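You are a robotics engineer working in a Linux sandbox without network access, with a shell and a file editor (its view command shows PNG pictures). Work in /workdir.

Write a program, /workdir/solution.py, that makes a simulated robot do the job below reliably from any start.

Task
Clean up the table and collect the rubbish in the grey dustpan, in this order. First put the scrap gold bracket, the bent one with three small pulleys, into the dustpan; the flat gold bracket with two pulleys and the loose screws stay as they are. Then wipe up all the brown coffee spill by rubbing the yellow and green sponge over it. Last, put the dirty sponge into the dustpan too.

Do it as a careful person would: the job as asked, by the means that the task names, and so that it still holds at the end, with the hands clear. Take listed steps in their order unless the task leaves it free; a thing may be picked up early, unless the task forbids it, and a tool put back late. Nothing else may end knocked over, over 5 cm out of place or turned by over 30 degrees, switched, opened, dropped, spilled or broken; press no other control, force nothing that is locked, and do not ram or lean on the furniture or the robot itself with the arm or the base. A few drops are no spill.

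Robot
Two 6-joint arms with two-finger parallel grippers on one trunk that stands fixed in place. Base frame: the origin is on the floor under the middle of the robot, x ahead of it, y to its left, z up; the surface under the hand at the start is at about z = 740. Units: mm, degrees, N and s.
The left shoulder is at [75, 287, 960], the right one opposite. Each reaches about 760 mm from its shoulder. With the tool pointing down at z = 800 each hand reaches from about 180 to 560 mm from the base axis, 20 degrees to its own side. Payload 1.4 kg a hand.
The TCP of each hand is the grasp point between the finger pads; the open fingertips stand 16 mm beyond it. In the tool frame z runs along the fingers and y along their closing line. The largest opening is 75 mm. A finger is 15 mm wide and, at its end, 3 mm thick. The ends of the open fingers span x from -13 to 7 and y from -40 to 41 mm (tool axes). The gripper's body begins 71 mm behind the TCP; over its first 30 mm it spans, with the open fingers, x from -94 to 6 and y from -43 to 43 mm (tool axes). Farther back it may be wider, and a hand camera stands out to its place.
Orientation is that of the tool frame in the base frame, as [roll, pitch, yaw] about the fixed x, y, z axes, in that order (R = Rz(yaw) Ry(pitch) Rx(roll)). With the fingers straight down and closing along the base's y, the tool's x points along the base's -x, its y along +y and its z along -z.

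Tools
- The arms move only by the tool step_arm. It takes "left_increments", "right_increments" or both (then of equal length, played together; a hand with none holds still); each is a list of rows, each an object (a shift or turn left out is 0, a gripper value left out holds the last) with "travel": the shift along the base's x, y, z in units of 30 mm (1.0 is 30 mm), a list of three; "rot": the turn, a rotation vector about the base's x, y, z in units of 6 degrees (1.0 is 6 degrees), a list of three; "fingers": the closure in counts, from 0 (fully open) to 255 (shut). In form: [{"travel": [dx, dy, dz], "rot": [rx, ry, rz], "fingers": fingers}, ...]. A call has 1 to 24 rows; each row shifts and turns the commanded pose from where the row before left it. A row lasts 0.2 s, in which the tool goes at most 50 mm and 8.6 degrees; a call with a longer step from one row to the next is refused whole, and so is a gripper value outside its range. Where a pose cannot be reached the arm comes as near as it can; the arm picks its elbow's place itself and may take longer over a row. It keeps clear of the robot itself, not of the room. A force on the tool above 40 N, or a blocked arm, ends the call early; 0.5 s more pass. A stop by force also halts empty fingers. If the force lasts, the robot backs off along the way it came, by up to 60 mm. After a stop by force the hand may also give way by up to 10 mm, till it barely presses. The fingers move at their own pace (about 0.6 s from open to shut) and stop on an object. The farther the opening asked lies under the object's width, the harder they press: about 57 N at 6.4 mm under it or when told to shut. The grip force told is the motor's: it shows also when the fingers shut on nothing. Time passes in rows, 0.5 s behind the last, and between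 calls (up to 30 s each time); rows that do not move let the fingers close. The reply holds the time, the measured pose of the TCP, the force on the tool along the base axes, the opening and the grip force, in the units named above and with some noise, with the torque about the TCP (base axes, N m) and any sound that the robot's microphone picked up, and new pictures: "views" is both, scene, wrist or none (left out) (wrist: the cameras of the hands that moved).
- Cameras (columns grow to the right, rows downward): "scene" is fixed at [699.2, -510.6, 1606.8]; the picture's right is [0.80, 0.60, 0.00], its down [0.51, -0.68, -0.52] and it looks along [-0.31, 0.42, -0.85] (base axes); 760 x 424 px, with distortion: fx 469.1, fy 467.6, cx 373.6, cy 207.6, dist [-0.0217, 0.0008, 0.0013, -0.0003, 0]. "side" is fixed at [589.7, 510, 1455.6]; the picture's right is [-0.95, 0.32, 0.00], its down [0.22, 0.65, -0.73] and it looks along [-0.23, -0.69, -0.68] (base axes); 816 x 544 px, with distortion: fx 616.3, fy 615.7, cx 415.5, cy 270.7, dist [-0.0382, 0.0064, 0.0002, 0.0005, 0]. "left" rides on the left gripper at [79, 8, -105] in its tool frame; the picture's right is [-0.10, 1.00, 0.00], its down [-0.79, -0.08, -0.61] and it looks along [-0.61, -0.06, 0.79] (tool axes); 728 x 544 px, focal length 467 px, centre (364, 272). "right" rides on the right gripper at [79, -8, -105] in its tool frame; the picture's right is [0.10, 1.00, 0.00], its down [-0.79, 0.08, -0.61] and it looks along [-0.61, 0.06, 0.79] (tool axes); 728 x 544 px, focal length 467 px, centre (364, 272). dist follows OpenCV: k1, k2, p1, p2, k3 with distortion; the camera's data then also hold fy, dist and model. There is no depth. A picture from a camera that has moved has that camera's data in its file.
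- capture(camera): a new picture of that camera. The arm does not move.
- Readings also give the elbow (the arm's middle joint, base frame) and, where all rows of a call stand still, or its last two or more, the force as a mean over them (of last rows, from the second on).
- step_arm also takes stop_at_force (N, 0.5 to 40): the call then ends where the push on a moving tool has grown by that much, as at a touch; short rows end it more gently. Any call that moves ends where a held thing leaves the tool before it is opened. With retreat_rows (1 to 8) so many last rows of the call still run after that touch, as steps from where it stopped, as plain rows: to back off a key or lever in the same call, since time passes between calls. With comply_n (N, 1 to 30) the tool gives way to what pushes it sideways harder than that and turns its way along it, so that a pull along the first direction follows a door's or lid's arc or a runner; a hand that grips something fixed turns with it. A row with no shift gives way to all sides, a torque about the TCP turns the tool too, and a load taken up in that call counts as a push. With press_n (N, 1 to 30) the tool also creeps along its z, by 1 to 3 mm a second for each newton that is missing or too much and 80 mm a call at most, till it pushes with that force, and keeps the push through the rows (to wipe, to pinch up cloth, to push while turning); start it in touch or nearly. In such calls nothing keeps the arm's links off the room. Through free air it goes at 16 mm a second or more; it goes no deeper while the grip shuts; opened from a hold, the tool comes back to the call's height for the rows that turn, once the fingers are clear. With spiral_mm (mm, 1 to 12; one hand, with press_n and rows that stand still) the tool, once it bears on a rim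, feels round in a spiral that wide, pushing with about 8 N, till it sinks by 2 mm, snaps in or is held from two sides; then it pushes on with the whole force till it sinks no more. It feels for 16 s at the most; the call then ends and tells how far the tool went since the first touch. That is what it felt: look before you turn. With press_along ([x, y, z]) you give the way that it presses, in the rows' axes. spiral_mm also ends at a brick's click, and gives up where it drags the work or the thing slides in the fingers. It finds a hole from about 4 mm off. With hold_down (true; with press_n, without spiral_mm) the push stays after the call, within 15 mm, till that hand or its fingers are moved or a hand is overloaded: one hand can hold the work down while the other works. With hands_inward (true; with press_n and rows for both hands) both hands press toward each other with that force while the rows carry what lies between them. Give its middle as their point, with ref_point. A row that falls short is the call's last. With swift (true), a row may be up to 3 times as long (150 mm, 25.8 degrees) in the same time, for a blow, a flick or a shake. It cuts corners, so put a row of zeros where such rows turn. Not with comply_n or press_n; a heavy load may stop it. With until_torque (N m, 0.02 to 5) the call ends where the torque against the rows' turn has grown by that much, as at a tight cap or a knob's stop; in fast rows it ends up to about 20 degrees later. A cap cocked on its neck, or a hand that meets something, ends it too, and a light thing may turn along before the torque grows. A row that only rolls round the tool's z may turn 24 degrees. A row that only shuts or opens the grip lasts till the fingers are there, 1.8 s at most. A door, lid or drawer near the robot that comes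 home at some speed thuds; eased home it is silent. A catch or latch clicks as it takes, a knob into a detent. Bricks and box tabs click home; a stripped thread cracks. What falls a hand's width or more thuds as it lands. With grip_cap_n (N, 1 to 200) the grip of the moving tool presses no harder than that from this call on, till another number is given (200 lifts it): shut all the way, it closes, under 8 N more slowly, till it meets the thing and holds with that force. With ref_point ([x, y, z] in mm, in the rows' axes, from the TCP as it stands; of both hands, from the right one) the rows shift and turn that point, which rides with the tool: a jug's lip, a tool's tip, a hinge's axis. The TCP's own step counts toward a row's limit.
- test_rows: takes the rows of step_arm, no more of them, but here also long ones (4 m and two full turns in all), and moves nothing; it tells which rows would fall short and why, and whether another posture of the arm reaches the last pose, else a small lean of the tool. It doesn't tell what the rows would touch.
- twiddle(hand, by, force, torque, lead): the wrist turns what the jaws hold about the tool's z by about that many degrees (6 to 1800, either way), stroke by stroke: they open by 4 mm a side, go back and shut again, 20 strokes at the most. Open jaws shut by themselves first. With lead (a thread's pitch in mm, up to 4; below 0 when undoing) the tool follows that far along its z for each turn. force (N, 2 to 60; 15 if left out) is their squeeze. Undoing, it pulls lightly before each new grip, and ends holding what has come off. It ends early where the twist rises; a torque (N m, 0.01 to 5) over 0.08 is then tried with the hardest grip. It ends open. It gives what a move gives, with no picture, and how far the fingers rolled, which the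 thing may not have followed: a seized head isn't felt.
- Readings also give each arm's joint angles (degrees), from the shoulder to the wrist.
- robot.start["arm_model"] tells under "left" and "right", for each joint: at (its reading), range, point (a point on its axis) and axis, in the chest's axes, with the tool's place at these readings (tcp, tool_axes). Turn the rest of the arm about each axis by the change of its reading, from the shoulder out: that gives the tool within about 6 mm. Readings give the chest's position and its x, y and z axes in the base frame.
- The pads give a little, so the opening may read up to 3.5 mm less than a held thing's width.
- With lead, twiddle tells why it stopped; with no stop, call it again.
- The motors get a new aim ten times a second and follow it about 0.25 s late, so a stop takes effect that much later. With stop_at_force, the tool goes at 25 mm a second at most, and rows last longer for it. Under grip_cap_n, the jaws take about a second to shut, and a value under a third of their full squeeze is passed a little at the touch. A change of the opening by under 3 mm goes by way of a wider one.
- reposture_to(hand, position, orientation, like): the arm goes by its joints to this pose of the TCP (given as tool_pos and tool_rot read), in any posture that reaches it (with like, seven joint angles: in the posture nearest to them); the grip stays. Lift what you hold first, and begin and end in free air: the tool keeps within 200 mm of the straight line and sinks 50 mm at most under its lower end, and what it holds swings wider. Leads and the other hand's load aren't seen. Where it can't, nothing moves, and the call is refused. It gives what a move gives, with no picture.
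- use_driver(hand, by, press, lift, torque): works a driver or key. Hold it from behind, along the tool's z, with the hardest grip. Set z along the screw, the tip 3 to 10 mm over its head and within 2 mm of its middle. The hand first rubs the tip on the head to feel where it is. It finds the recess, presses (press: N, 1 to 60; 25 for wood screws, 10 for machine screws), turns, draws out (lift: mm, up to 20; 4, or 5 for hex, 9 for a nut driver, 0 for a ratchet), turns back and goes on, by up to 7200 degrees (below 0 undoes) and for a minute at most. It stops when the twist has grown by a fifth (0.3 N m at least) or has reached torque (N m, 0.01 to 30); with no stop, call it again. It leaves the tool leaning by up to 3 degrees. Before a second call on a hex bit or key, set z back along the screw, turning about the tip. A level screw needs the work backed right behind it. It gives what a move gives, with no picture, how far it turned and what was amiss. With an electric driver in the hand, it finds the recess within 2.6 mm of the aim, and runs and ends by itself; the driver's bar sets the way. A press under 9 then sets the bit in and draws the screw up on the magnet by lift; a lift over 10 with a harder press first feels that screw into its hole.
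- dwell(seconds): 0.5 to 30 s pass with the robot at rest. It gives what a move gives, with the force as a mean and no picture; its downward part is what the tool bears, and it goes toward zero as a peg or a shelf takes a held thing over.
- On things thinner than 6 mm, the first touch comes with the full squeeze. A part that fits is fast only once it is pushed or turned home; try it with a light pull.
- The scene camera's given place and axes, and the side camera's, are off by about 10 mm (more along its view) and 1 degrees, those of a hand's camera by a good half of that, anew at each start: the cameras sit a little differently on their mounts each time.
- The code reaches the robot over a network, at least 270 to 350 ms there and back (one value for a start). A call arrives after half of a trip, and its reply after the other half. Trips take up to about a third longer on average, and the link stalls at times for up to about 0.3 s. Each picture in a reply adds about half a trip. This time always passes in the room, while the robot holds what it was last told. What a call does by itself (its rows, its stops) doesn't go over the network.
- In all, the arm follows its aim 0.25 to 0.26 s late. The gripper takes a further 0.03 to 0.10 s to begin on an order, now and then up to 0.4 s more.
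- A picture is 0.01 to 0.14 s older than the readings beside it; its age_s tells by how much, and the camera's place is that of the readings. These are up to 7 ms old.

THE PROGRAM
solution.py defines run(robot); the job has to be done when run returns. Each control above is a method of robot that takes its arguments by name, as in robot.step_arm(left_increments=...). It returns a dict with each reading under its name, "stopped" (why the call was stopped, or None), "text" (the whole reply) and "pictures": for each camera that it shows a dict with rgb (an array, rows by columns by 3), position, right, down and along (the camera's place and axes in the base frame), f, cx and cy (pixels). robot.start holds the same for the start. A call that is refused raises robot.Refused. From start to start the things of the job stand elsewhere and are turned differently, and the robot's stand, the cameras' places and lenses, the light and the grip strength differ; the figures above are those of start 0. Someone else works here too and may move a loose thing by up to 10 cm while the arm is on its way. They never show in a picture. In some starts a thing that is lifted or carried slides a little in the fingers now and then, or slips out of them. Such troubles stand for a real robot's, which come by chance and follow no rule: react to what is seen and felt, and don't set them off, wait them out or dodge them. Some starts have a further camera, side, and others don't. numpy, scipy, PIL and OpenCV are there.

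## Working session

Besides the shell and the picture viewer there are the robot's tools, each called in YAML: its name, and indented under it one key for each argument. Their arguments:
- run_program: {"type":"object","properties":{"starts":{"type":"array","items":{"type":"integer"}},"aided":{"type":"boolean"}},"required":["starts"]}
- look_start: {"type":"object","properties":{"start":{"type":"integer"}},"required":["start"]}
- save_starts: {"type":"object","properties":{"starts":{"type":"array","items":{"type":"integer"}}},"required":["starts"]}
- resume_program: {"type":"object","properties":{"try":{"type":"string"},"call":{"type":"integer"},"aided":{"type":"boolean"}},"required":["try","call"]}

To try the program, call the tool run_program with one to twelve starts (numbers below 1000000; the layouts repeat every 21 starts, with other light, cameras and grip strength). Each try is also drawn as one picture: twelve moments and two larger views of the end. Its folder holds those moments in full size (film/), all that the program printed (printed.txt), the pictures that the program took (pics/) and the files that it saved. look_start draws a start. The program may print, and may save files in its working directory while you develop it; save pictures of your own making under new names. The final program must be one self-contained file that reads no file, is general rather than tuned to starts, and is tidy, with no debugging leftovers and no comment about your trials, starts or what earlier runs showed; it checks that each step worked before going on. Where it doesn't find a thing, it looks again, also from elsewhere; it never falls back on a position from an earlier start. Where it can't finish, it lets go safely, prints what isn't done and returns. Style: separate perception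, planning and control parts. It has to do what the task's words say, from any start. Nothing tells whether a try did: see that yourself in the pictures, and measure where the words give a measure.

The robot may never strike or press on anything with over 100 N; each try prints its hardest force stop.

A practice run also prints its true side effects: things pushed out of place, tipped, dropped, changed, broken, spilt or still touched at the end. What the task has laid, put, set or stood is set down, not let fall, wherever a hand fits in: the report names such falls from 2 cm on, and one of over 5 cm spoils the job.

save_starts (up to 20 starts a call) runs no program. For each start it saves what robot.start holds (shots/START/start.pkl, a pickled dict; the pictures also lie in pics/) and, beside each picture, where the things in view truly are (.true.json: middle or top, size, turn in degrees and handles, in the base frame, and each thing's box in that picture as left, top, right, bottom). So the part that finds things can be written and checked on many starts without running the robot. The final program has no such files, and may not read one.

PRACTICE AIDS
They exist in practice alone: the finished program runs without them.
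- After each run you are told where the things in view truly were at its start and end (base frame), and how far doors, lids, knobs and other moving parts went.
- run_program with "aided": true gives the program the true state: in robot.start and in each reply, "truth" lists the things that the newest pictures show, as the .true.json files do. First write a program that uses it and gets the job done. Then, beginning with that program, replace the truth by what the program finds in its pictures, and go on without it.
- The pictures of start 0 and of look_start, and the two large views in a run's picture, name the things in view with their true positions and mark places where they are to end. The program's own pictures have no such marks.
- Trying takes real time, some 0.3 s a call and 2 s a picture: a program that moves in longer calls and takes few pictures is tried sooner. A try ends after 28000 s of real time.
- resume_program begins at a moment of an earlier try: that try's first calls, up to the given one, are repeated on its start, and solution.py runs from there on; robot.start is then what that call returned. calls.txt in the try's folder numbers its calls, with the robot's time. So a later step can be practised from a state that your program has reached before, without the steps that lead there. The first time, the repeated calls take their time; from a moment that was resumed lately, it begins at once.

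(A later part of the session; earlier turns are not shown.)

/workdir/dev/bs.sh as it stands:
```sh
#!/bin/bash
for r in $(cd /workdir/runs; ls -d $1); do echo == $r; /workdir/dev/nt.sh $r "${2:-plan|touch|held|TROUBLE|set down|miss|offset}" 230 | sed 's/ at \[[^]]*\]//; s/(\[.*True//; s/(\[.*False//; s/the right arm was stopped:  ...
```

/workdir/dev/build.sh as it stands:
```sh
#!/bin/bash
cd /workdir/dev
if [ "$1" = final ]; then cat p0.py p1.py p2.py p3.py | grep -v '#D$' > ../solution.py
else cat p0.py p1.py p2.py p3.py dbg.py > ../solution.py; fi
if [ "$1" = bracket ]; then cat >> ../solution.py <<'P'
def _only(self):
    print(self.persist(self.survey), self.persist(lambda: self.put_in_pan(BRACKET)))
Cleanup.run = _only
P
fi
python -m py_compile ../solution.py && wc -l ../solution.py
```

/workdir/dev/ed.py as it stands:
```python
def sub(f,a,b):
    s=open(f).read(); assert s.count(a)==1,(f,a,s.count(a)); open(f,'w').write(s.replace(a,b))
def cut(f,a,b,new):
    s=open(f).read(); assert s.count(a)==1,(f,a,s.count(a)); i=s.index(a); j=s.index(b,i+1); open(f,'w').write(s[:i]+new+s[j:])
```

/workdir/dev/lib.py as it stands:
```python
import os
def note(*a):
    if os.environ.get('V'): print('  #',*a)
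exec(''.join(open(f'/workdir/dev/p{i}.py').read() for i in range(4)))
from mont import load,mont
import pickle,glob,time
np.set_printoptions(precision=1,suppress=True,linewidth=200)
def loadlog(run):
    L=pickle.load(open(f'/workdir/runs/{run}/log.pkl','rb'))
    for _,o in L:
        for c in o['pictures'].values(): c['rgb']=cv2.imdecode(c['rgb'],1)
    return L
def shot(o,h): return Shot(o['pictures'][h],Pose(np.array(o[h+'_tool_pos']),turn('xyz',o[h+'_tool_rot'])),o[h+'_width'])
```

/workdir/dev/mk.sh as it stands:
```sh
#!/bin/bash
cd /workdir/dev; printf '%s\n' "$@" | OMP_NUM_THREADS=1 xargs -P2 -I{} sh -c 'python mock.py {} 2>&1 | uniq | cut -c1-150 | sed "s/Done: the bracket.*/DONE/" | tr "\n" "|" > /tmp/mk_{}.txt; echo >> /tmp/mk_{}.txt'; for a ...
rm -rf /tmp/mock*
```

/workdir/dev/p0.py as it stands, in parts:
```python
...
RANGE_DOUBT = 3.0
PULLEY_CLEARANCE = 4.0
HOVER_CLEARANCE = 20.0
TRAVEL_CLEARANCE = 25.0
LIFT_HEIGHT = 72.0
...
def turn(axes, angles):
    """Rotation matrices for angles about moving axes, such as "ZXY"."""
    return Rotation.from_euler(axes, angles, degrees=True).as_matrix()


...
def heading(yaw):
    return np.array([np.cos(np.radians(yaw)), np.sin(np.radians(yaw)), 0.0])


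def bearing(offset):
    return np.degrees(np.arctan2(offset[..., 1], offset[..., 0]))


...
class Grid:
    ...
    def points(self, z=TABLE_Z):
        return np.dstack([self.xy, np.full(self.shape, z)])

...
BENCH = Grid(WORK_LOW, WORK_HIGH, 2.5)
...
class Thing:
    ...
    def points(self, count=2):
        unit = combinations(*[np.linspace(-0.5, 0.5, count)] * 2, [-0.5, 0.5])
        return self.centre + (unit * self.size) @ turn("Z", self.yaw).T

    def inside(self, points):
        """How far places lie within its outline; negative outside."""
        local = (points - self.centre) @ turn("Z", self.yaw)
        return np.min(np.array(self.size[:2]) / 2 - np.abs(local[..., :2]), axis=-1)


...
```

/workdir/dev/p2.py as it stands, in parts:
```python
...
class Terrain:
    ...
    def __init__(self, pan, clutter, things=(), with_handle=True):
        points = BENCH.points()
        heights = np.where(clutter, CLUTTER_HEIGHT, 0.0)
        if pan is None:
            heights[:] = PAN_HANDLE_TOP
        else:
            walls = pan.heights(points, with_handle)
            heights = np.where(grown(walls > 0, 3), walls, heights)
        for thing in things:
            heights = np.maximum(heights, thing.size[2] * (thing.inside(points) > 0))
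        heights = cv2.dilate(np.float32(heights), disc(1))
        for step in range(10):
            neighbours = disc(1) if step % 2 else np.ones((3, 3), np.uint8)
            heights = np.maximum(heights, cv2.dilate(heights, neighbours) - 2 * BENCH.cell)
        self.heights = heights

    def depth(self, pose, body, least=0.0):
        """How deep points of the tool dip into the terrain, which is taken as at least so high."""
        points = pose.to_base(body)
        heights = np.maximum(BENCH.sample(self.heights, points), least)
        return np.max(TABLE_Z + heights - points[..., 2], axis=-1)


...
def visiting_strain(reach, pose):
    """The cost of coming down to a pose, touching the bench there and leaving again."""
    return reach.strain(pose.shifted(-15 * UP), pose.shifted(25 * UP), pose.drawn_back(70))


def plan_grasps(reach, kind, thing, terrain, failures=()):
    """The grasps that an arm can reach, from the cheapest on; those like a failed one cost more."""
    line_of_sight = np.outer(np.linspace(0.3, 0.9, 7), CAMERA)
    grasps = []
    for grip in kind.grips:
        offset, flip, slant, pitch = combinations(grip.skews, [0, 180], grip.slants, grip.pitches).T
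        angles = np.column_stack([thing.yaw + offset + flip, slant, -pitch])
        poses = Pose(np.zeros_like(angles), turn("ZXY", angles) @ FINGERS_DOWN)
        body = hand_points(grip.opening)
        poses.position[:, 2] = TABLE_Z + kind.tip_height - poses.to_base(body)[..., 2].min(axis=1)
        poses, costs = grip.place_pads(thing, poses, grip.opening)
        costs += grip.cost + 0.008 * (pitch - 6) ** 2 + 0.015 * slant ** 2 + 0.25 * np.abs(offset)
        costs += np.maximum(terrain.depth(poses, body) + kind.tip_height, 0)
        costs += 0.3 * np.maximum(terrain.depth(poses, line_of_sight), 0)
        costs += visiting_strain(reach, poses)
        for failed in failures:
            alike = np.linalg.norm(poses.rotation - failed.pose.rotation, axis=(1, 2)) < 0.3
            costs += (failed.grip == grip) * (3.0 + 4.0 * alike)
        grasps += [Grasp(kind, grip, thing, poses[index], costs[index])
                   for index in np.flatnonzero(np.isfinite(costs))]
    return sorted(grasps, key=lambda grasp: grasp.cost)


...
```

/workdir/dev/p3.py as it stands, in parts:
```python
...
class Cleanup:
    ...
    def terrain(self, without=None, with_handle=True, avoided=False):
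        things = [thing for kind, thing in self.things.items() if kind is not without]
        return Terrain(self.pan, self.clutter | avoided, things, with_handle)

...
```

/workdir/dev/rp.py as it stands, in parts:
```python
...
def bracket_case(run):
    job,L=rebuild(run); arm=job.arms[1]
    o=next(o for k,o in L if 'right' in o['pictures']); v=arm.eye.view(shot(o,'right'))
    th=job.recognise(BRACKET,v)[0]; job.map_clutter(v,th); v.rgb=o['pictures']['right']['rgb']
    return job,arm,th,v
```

run_program:
  starts: [29,50,71]
  aided: true

```text
start 29: the program did not end by itself; ended at 96 s after 55 calls; force stops 0; side effects: the physics blew up; pulley bracket corner is still touched; dust sponge was laid on the spill, not wiped over it; picture: runs/044_start29/film.png
truly, at the start (base frame, mm): three pulley bracket middle [677.0, -112.0, 753.0], turned -44.0 degrees; dustpan middle [445.0, -232.0, 772.0], turned -90.0 degrees; sponge middle [432.0, 188.0, 756.0]; sorting tray middle [628.0, -335.0, 750.0], turned -90.0 degrees; 8 mm pan head screw middle [606.0, 53.0, 746.0], turned 52.0 degrees; dial cord pulley middle [669.0, -116.0, 756.0], turned to 0.0 degrees (shut 0.0, open 360.0); dial cord pulley middle [620.0, 122.0, 749.0], turned to -0.0 degrees (shut 0.0, open 360.0); dial cord pulley middle [663.0, -96.0, 744.0], turned to 1.7 degrees (shut 0.0, open 360.0); snapped dial cord middle [647.0, -46.0, 751.0]; dial cord pulley middle [674.0, -107.0, 747.0], turned to -0.0 degrees (shut 0.0, open 360.0); two pulley bracket middle [629.0, 110.0, 746.0], turned -90.0 degrees; 13 mm flat washer middle [623.0, 29.0, 740.0], turned -39.0 degrees
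truly, parts that move: dial cord pulley turns from 0 (shut) to 360 (open) degrees: 0 at the start, 0 to 0 on the way, -0 at the end; dial cord pulley turns from 0 (shut) to 360 (open) degrees: -0 at the start, -0 to -0 on the way, -0 at the end; dial cord pulley turns from 0 (shut) to 360 (open) degrees: 1.7 at the start, 1.7 to 1.7 on the way, 1.7 at the end; dial cord pulley turns from 0 (shut) to 360 (open) degrees: -0 at the start, -0 to -0 on the way, -0 at the end; dial cord pulley turns from 0 (shut) to 360 (open) degrees: -0 at the start, -0 to -0 on the way, -0 at the end; dial cord pulley turns from 0 (shut) to 360 (open) degrees: -0 at the start, -0 to -0 on the way, -0 at the end; parts scale tare button slides from 0 (shut) to 2 (open) mm: -0 at the start, -0 to -0 on the way, -0 at the end; dial cord pulley turns from 0 (shut) to 360 (open) degrees: -0 at the start, -0 to -0 on the way, -0 at the end

start 50: the program ran to its end; ended at 135 s after 78 calls; force stops 0; side effects: dust sponge was laid on the spill, not wiped over it; picture: runs/044_start50/film.png
truly, at the start (base frame, mm): three pulley bracket middle [677.0, -112.0, 753.0], turned -44.0 degrees; dustpan middle [445.0, -232.0, 772.0], turned -90.0 degrees; sponge middle [432.0, 188.0, 756.0]; dial cord pulley middle [620.0, 122.0, 749.0], turned to -0.0 degrees (shut 0.0, open 360.0); two pulley bracket middle [629.0, 110.0, 746.0], turned -90.0 degrees; dial pointer carriage middle [638.0, 79.0, 747.0], turned -86.0 degrees; 13 mm flat washer middle [623.0, 29.0, 740.0], turned -39.0 degrees; dial cord pulley middle [649.0, 101.0, 749.0], turned to -0.0 degrees (shut 0.0, open 360.0); 12.8 mm crowned washer middle [661.0, 48.0, 740.0], turned -73.0 degrees
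truly, at the end (base frame, mm): three pulley bracket middle [496.0, -274.0, 757.0], turned -57.0 degrees; dustpan middle [445.0, -232.0, 772.0], turned -90.0 degrees; sponge middle [432.0, 188.0, 756.0]; dial cord pulley middle [487.0, -276.0, 760.0], turned to 0.6 degrees (shut 0.0, open 360.0); dial cord pulley middle [494.0, -268.0, 751.0], turned to 1.2 degrees (shut 0.0, open 360.0); dial cord pulley middle [485.0, -255.0, 748.0], turned to -9.4 degrees (shut 0.0, open 360.0); sorting tray middle [628.0, -335.0, 750.0], turned -90.0 degrees; 6 mm pan head screw middle [647.0, -61.0, 742.0], turned -146.0 degrees; snapped dial cord middle [648.0, -46.0, 750.0]; 5 mm pan head screw middle [636.0, -37.0, 742.0], turned -81.0 degrees; 6 mm pan head screw middle [639.0, -31.0, 742.0], turned -65.0 degrees; 5 mm pan head screw middle [644.0, -29.0, 742.0], turned 14.0 degrees; 5 mm pan head screw middle [660.0, -39.0, 742.0], turned 15.0 degrees; 6 mm pan head screw middle [672.0, -48.0, 742.0], turned 72.0 degrees; 6 mm pan head screw middle [668.0, -43.0, 742.0], turned 88.0 degrees; split washer middle [629.0, -16.0, 740.0], turned -28.0 degrees
truly, parts that move: dial cord pulley turns from 0 (shut) to 360 (open) degrees: -0 at the start, -0 to -0 on the way, -0 at the end; dial cord pulley turns from 0 (shut) to 360 (open) degrees: -0 at the start, -0 to -0 on the way, -0 at the end; dial cord pulley turns from 0 (shut) to 360 (open) degrees: 1.7 at the start, 1.7 to 1.7 on the way, 1.7 at the end; dial cord pulley turns from 0 (shut) to 360 (open) degrees: 0 at the start, 0 to 0 on the way, 0 at the end; dial cord pulley turns from 0 (shut) to 360 (open) degrees: -0 at the start, -0 to -0 on the way, -0 at the end; dial cord pulley turns from 0 (shut) to 360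 (open) degrees: -0 at the start, -0 to -0 on the way, -0 at the end; parts scale tare button slides from 0 (shut) to 2 (open) mm: -0 at the start, -0 to -0 on the way, -0 at the end; dial cord pulley turns from 0 (shut) to 360 (open) degrees: 0 at the start, 0 to 0 on the way, 0 at the end
None None

start 71: the program did not end by itself; ended at 74 s after 42 calls; force stops 0; side effects: the physics blew up; dust sponge was laid on the spill, not wiped over it; picture: runs/044_start71/film.png
truly, at the start (base frame, mm): three pulley bracket middle [677.0, -112.0, 753.0], turned -44.0 degrees; dustpan middle [445.0, -232.0, 772.0], turned -90.0 degrees; sponge middle [432.0, 188.0, 756.0]; 7 mm pan head screw middle [592.0, 27.0, 742.0], turned -39.0 degrees; 8 mm pan head screw middle [606.0, 53.0, 746.0], turned 52.0 degrees; dial cord pulley middle [620.0, 122.0, 749.0], turned to -0.0 degrees (shut 0.0, open 360.0); 12.2 mm crowned washer middle [607.0, 52.0, 743.0], turned -19.0 degrees; two pulley bracket middle [630.0, 110.0, 746.0], turned -90.0 degrees; 6 mm pan head screw middle [623.0, 62.0, 742.0], turned 42.0 degrees; dial pointer carriage middle [638.0, 79.0, 747.0], turned -86.0 degrees; 13 mm flat washer middle [623.0, 29.0, 740.0], turned -39.0 degrees; dial cord pulley middle [650.0, 101.0, 749.0], turned to -0.0 degrees (shut 0.0, open 360.0); split washer middle [629.0, -16.0, 740.0], turned -28.0 degrees; snapped dial cord middle [647.0, -46.0, 751.0]; 7 mm pan head screw middle [627.0, -5.0, 742.0], turned 147.0 degrees; dial cord pulley middle [669.0, -116.0, 756.0], turned to 0.0 degrees (shut 0.0, open 360.0)
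truly, parts that move: dial cord pulley turns from 0 (shut) to 360 (open) degrees: -0 at the start, -0 to -0 on the way, -0 at the end; dial cord pulley turns from 0 (shut) to 360 (open) degrees: -0 at the start, -0 to -0 on the way, -0 at the end; dial cord pulley turns from 0 (shut) to 360 (open) degrees: 0 at the start, 0 to 0 on the way, 0 at the end; dial cord pulley turns from 0 (shut) to 360 (open) degrees: -0 at the start, -0 to -0 on the way, -0 at the end; dial cord pulley turns from 0 (shut) to 360 (open) degrees: 1.7 at the start, 1.7 to 1.7 on the way, 1.7 at the end; dial cord pulley turns from 0 (shut) to 360 (open) degrees: -0 at the start, -0 to -0 on the way, -0 at the end; dial cord pulley turns from 0 (shut) to 360 (open) degrees: -0.8 at the start, -0.8 to -0.8 on the way, -0.8 at the end; dial cord pulley turns from 0 (shut) to 360 (open) degrees: -0.1 at the start, -0.1 to -0.1 on the way, -0.1 at the end
```

```bash
cd /workdir/dev; ./bs.sh '044*'; for r in 044_start71 044_start29; do tail -4 ../runs/$r/trace.txt | cut -c1-200; tail -2 ../runs/$r/calls.txt; done; grep -n "def find_threads" -A16 p1.py
```

```text
== 044_start29
29 plan right open 40.0 cost 47.39 posture [10.6 35.2 4.5 -75.2] zxy [-61.4 35 -6] slack 12.35|33 offset [5.1 -1.3 -3] -1.16|41 touch 5.29 -2.99|42 offset [-5.3 3.4 -0.4] 0.64|42 miss [-5.3 0.5 0]|45 offset [4.1 -1 -3.1] -0.36|54 touch 3.05 -1.17|55 offset [-3.5 1 -0.5] 1.26|55 miss [-0.4 -1.8 0]|
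== 044_start50
29 plan right open 40.0 cost 47.53 posture [10.3 35.2 4.7 -74.9] zxy [-61.3 35 -6] slack 12.27|34 offset [6.6 1.7 -1.9] -0.63|42 touch 4.4 -1.87|43 offset [-5.8 3 -0.7] 0.58|43 miss [-6.4 -0.3 0]|46 offset [5.5 -0.5 -2.4] -0.72|54 touch 3.13 -0.6|55 offset [-5.5 0.2 -0.8] 0.39|55 miss [1.6 -1.8 0]|59 held 0.24 w 8.6 in hand [18.2 -12.8 4.3] thought [22 -0 11.5]|59 plan right open 40.0 cost 6.33 posture [-7.7 37.1 6.7 -72.6] zxy [-75.9 37.1 -6.6] slack 130.06|61 held 0.27 w 8.6 in hand [21.1 -10 1.6] thought [22 -0 11.5]|70 set down 1.02|
== 044_start71
29 plan right open 40.0 cost 57.6 posture [12.2 36.7 -2.4 -76.7] zxy [-61.5 35 -12] slack 14.24|33 offset [0.1 -2 -2.2] 0.17|41 touch 4.8 -2.16|42 offset [-4.2 -1.1 -0.5] 0.02|42 miss [-1.4 -4.8 0]|
# offset [-4.2 -1.1 -0.5] 0.02
# miss [-1.4 -4.8  0. ]
43 r t 73.8 n 8 p [ 688.7 -125.5  767.1] e [ 2.2  2.2 15.5] [ 0.3 -0.8  0.2] f [-15.   -3.8   5.3] w 28.2 0.2 sl 15 stopped in row 1: the simulation cannot go on; the commanded pose is now the measure
# resync
41 71.9 s step_arm
42 73.8 s step_arm
# offset [-3.5  1.  -0.5] 1.26
# miss [-0.4 -1.8  0. ]
56 r t 96.4 n 8 p [ 687.6 -121.7  768.1] e [ 3.5  0.  22.5] [ 0.4 -0.9 -0. ] f [ 2.8 -1.   2.4] w 27.9 0.1 sl 9 stopped in row 1: the simulation cannot go on; the commanded pose is now the measured on
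# resync
54 94.5 s step_arm
55 96.4 s step_arm
356:def find_threads(view):
357-    """A mask of fine lines, such as a cord's, followed from where they are clear into where they fade."""
358-    blue = view.light * np.exp(-view.warm) + 0.1
359-    contrast = 1 - blue / cv2.morphologyEx(blue, cv2.MORPH_CLOSE, disc(3))
360-    faint = contrast > 0.02 + 5 * np.median(contrast)
361-    _, labels = cv2.connectedComponents(np.uint8(grown(faint, 3)))
362-    clear_pixels = np.bincount(labels.ravel(), contrast.ravel() > 0.08)
363-    return (closed(faint, 2) > 0) & (clear_pixels[labels] > 50)
364-
365-
366-def find_clutter(view, known_parts):
367-    """Where the bench shows anything but bare table and the known parts, and where it was seen."""
368-    size = view.pixel_size(view.to_plane(view.middle * [1.0, 0.6]))
369-    around = cv2.morphologyEx(view.light, cv2.MORPH_CLOSE, disc(np.clip(5 / size, 2, 12)))
370-    coloured = (np.abs(view.warm) > 0.16) & (view.light < 1.0)
371-    odd = (view.light < 0.7 * around) | (view.light < 0.3) | coloured | find_threads(view)
372-    seen = (view.visible > 0) & ~grown(view.silhouette(*known_parts), 3 / size)
```

```bash
cd /workdir/dev; cat > g13.py <<'E'
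from rp import *
import sys
for run in sys.argv[1:]:
    try: job,arm,th,v=bracket_case(run)
    except Exception as e: print(run,'x',repr(e)[:40]); continue
    P=BENCH.points()[job.clutter]; d=-th.inside(P); near=P[d<22]
    print(int(run.split('start')[1])%21,run,'min %.0f'%d.min(),len(near),np.rint((near.mean(0)-th.centre)@turn('Z',th.yaw))[:2] if len(near) else '')
E
python g13.py 025_start63 025_start64 025_start65 029_start66 043_start4 043_start25 043_start46 043_start67 025_start68 029_start69 029_start70 029_start71 032_start29 044_start50 021_start29 029_start72 022_start52 029_start73 029_start74 022_start54 022_start55 022_start56 024_start57 023_start58 025_start59 023_start60 024_start61 023_start62 | tr '\n' '|'
```

```text
0 025_start63 min 12 19 [-45.  -6.]|1 025_start64 min 10 56 [-42.  26.]|2 025_start65 min 8 5 [-36.  -1.]|3 029_start66 min 18 20 [-15. -25.]|4 043_start4 min 7 23 [40. 18.]|4 043_start25 min 6 22 [38. 12.]|4 043_start46 min 8 22 [38. 25.]|4 043_start67 min 6 21 [40. 19.]|5 025_start68 min 19 13 [ 31. -37.]|6 029_start69 min 11 15 [41. 28.]|7 029_start70 min 29 0 |8 029_start71 min 5 12 [-44.   1.]|8 032_start29 min 13 13 [-21.  17.]|8 044_start50 min 10 13 [-23.  14.]|8 021_start29 min 12 12 [-37.  11.]|9 029_start72 min 7 5 [-14.  11.]|10 022_start52 min 21 2 [-47.  35.]|10 029_start73 min 23 0 |11 029_start74 min 25 0 |12 022_start54 min 23 0 |13 022_start55 min 31 0 |14 022_start56 min 26 0 |15 024_start57 min 35 0 |16 023_start58 min 33 0 |17 025_start59 min 18 16 [ 41. -35.]|18 023_start60 min 20 6 [33. 30.]|19 024_start61 min 8 81 [-44. -22.]|20 023_start62 min 19 9 [-46. -35.]|
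```

```bash
cd /workdir/dev; python - <<'E'
from ed import *
sub('p2.py','''        self.heights = heights

''','''        self.heights, self.clutter = heights, points[clutter]

    def snagged_side(self, thing):
        """The direction from a thing's middle to what lies against it; zero if it lies free."""
        offsets = self.clutter[thing.inside(self.clutter) > -16] - thing.centre
        return heading(bearing(offsets.mean(axis=0))) if len(offsets) else np.zeros(3)

''')
sub('p2.py','''        costs += visiting_strain(reach, poses)
        for failed in failures:''','''        costs += visiting_strain(reach, poses)
        # The end that is not held swings as the fingers close, and would drag a cord along.
        costs -= 0.45 * (poses.position - thing.centre) @ terrain.snagged_side(thing)
        for failed in failures:''')
E
python g12.py 025_start63 025_start64 021_start1 025_start65 043_start4 043_start25 043_start46 043_start67 029_start69 029_start71 032_start29 044_start50 021_start29 029_start72 024_start61
```

```text
0 025_start63 [ 672.3 -137.7] -94 | 40 c 35 [-94  35   0] t0 s0 p7 | 56 c 47 [ 62 -16 -45] t0 s3 p15
1 025_start64 [ 681.1 -184.3] 110 | 40 c 24 [110 -28  -6] t0 s0 p8 | 56 c 35 [-34   8 -45] t0 s2 p4
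1 021_start1 [ 688.1 -180.6] 110 | 40 c 24 [110 -28  -6] t0 s0 p8 | 56 c 38 [-34   8 -45] t0 s6 p4
2 025_start65 [552.8 -19.1] 196 | 40 c 34 [ 16   0 -24] t0 s1 p22 | 56 c 15 [ 16   0 -35] t0 s0 p0
4 043_start4 [ 664.2 -181.6] 78 | 40 c 32 [ 78 -28 -18] t17 s2 p11 | 56 c 34 [ 54  -8 -45] t4 s1 p4
4 043_start25 [ 671.8 -164.2] 78 | 40 c 31 [ 78 -28 -18] t17 s1 p11 | 56 c 39 [ 66 -16 -40] t0 s0 p15
4 043_start46 [ 675.9 -175. ] 77 | 40 c 34 [ 77 -28 -18] t18 s3 p11 | 56 c 36 [ 53  -8 -45] t5 s1 p4
4 043_start67 [ 692.3 -169.8] 79 | 40 c 31 [ 79 -28 -24] t15 s0 p12 | 56 c 40 [ 55  -8 -45] t9 s1 p4
6 029_start69 [ 615.1 -181.1] 43 | 40 c 20 [ 43  -7 -24] t14 s1 p11 | 56 c 11 [ 43   0 -25] t0 s0 p0
8 029_start71 [ 679.5 -127.1] -63 | 40 c 63 [-63  35  -6] t0 s20 p14 | 56 c 45 [-27  16 -45] t0 s0 p15
8 032_start29 [ 668.5 -110.3] -61 | 40 c 55 [-61  35  -6] t0 s13 p14 | 56 c 38 [-25   8 -45] t0 s8 p4
8 044_start50 [ 678.3 -115.5] -61 | 40 c 56 [-61  35  -6] t0 s14 p14 | 56 c 39 [-25   8 -45] t0 s9 p4
8 021_start29 [ 669.2 -110.6] -62 | 40 c 55 [-62  35  -6] t0 s13 p14 | 56 c 41 [-26   8 -45] t0 s11 p4
9 029_start72 [ 593.3 -123.9] 231 | 40 c 10 [ 51   0 -24] t0 s0 p22 | 56 c 7 [ 51   0 -25] t0 s0 p0
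19 024_start61 [ 601.5 -192.7] 61 | 40 c 24 [ 61 -14 -18] t0 s0 p10 | 56 c 8 [ 61   0 -30] t0 s0 p0
```

```bash
cd /workdir/dev; python - <<'E'
from ed import *
sub('p2.py','''thing.inside(self.clutter) > -16] - thing.centre
        return heading(bearing(offsets.mean(axis=0))) if len(offsets) else''','''thing.inside(self.clutter) > -21] - thing.centre
        return heading(bearing(offsets.mean(axis=0))) if len(offsets) > 6 else''')
sub('p2.py','costs -= 0.45 *','costs -= 0.6 *')
E
python g12.py 025_start63 025_start64 029_start66 025_start68 043_start4 043_start46 029_start69 029_start71 032_start29 044_start50 021_start29 029_start72 025_start59; ./build.sh; ./mk.sh 1 2:slipB,moveS
```

```text
0 025_start63 [ 672.3 -137.7] -94 | 40 c 38 [-94  35   0] t0 s0 p7 | 56 c 47 [ 62 -16 -45] t0 s3 p15
1 025_start64 [ 681.1 -184.3] 110 | 40 c 25 [110 -28  -6] t0 s0 p8 | 56 c 35 [-34   8 -45] t0 s2 p4
3 029_start66 [ 632.7 -168.9] 189 | 40 c 36 [  9   0 -24] t0 s0 p22 | 56 c 29 [  9   0 -30] t17 s0 p0
5 025_start68 [ 647.9 -208.9] 87 | 40 c 14 [ 87 -21  -6] t0 s1 p7 | 56 c 27 [ 63  -8 -35] t0 s0 p4
4 043_start4 [ 664.2 -181.6] 78 | 40 c 29 [ 78 -28 -18] t17 s2 p11 | 56 c 35 [ 54  -8 -45] t4 s1 p4
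4 043_start46 [ 675.9 -175. ] 77 | 40 c 30 [ 77 -28 -18] t18 s3 p11 | 56 c 36 [ 53  -8 -45] t5 s1 p4
6 029_start69 [ 615.1 -181.1] 43 | 40 c 17 [ 43  -7 -24] t14 s1 p11 | 56 c 12 [ 43   0 -25] t0 s0 p0
8 029_start71 [ 679.5 -127.1] -63 | 40 c 66 [-63  35  -6] t0 s20 p14 | 56 c 44 [-27  16 -45] t0 s0 p15
8 032_start29 [ 668.5 -110.3] -61 | 40 c 57 [-61  35  -6] t0 s13 p14 | 56 c 39 [-25   8 -45] t0 s8 p4
8 044_start50 [ 678.3 -115.5] -61 | 40 c 58 [-61  35  -6] t0 s14 p14 | 56 c 39 [-25   8 -45] t0 s9 p4
8 021_start29 [ 669.2 -110.6] -62 | 40 c 57 [-62  35  -6] t0 s13 p14 | 56 c 41 [-26   8 -45] t0 s11 p4
9 029_start72 [ 593.3 -123.9] 231 | 40 c 24 [ 51   0 -24] t0 s0 p22 | 56 c 9 [ 51   0 -25] t0 s0 p0
17 025_start59 [ 624.9 -187.6] -8 | 40 c 35 [ -8 -14 -36] t0 s6 p22 | 56 c 18 [ -8  -8 -30] t0 s0 p4
1831 ../solution.py
== 1|DONE|  calls 192 dirt 0 {'B': ([ 42., -72.]), 'S': ([43., 19.])} fall {'B': 5, 'S': 5} panhits 0 unused set() 17s|
== 2:slipB,moveS|TROUBLE the right arm was stopped: the held thing left the tool|TROUBLE the bracket is not in the hand|TROUBLE the sponge is no longer where it was seen|DONE|  calls 250 dirt 0 {'B': ([ 44., -62.]), 'S': ([47., 21.])} fall {'B': 5, 'S': 5} panhits 0 unused set() 29s|
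```

```bash
cd /workdir/dev; python - <<'E'
from ed import *
cut('p2.py','    def snagged_side','    def depth','''    def snag(self, thing):
        """The direction from a thing's middle to what lies against it; it fades with the gap."""
        gaps = -thing.inside(self.clutter)
        near = self.clutter[gaps < SNAG_GAP]
        if len(near) < 7:
            return np.zeros(3)
        return heading(bearing(near.mean(axis=0) - thing.centre)) * (1 - gaps.min() / SNAG_GAP)

''')
sub('p2.py','costs -= 0.6 * (poses.position - thing.centre) @ terrain.snagged_side(thing)','costs -= 0.9 * (poses.position - thing.centre) @ terrain.snag(thing)')
sub('p0.py','PULLEY_CLEARANCE = 4.0\n','PULLEY_CLEARANCE = 4.0\nSNAG_GAP = 22.0\n')
E
grep -n "def snag" -A12 p2.py | tail -6; python g12.py 025_start63 025_start64 029_start66 043_start4 043_start46 029_start69 029_start71 032_start29 044_start50; ./build.sh; ./mk.sh 1
```

```text
139-
140-    def depth(self, pose, body, least=0.0):
141-        """How deep points of the tool dip into the terrain, which is taken as at least so high."""
142-        points = pose.to_base(body)
143-        heights = np.maximum(BENCH.sample(self.heights, points), least)
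144-        return np.max(TABLE_Z + heights - points[..., 2], axis=-1)
0 025_start63 [ 672.3 -137.7] -94 | 40 c 34 [-94  35   0] t0 s0 p7 | 56 c 47 [ 62 -16 -45] t0 s3 p15
1 025_start64 [ 681.1 -184.3] 110 | 40 c 24 [110 -28  -6] t0 s0 p8 | 56 c 35 [-34   8 -45] t0 s2 p4
3 029_start66 [ 632.7 -168.9] 189 | 40 c 28 [  9   0 -24] t0 s0 p22 | 56 c 28 [  9   0 -30] t17 s0 p0
4 043_start4 [ 664.2 -181.6] 78 | 40 c 29 [ 78 -28 -18] t17 s2 p11 | 56 c 35 [ 54  -8 -45] t4 s1 p4
4 043_start46 [ 675.9 -175. ] 77 | 40 c 31 [ 77 -28 -18] t18 s3 p11 | 56 c 36 [ 53  -8 -45] t5 s1 p4
6 029_start69 [ 615.1 -181.1] 43 | 40 c 20 [ 43  -7 -24] t14 s1 p11 | 56 c 11 [ 43   0 -25] t0 s0 p0
8 029_start71 [ 679.5 -127.1] -63 | 40 c 67 [-63  35  -6] t0 s20 p14 | 56 c 44 [-27  16 -45] t0 s0 p15
8 032_start29 [ 668.5 -110.3] -61 | 40 c 52 [-61  35  -6] t0 s13 p14 | 56 c 40 [-25   8 -45] t0 s8 p4
8 044_start50 [ 678.3 -115.5] -61 | 40 c 55 [-61  35  -6] t0 s14 p14 | 56 c 40 [-25   8 -45] t0 s9 p4
1835 ../solution.py
== 1|DONE|  calls 192 dirt 0 {'B': ([ 42., -72.]), 'S': ([43., 19.])} fall {'B': 5, 'S': 5} panhits 0 unused set() 22s|
```

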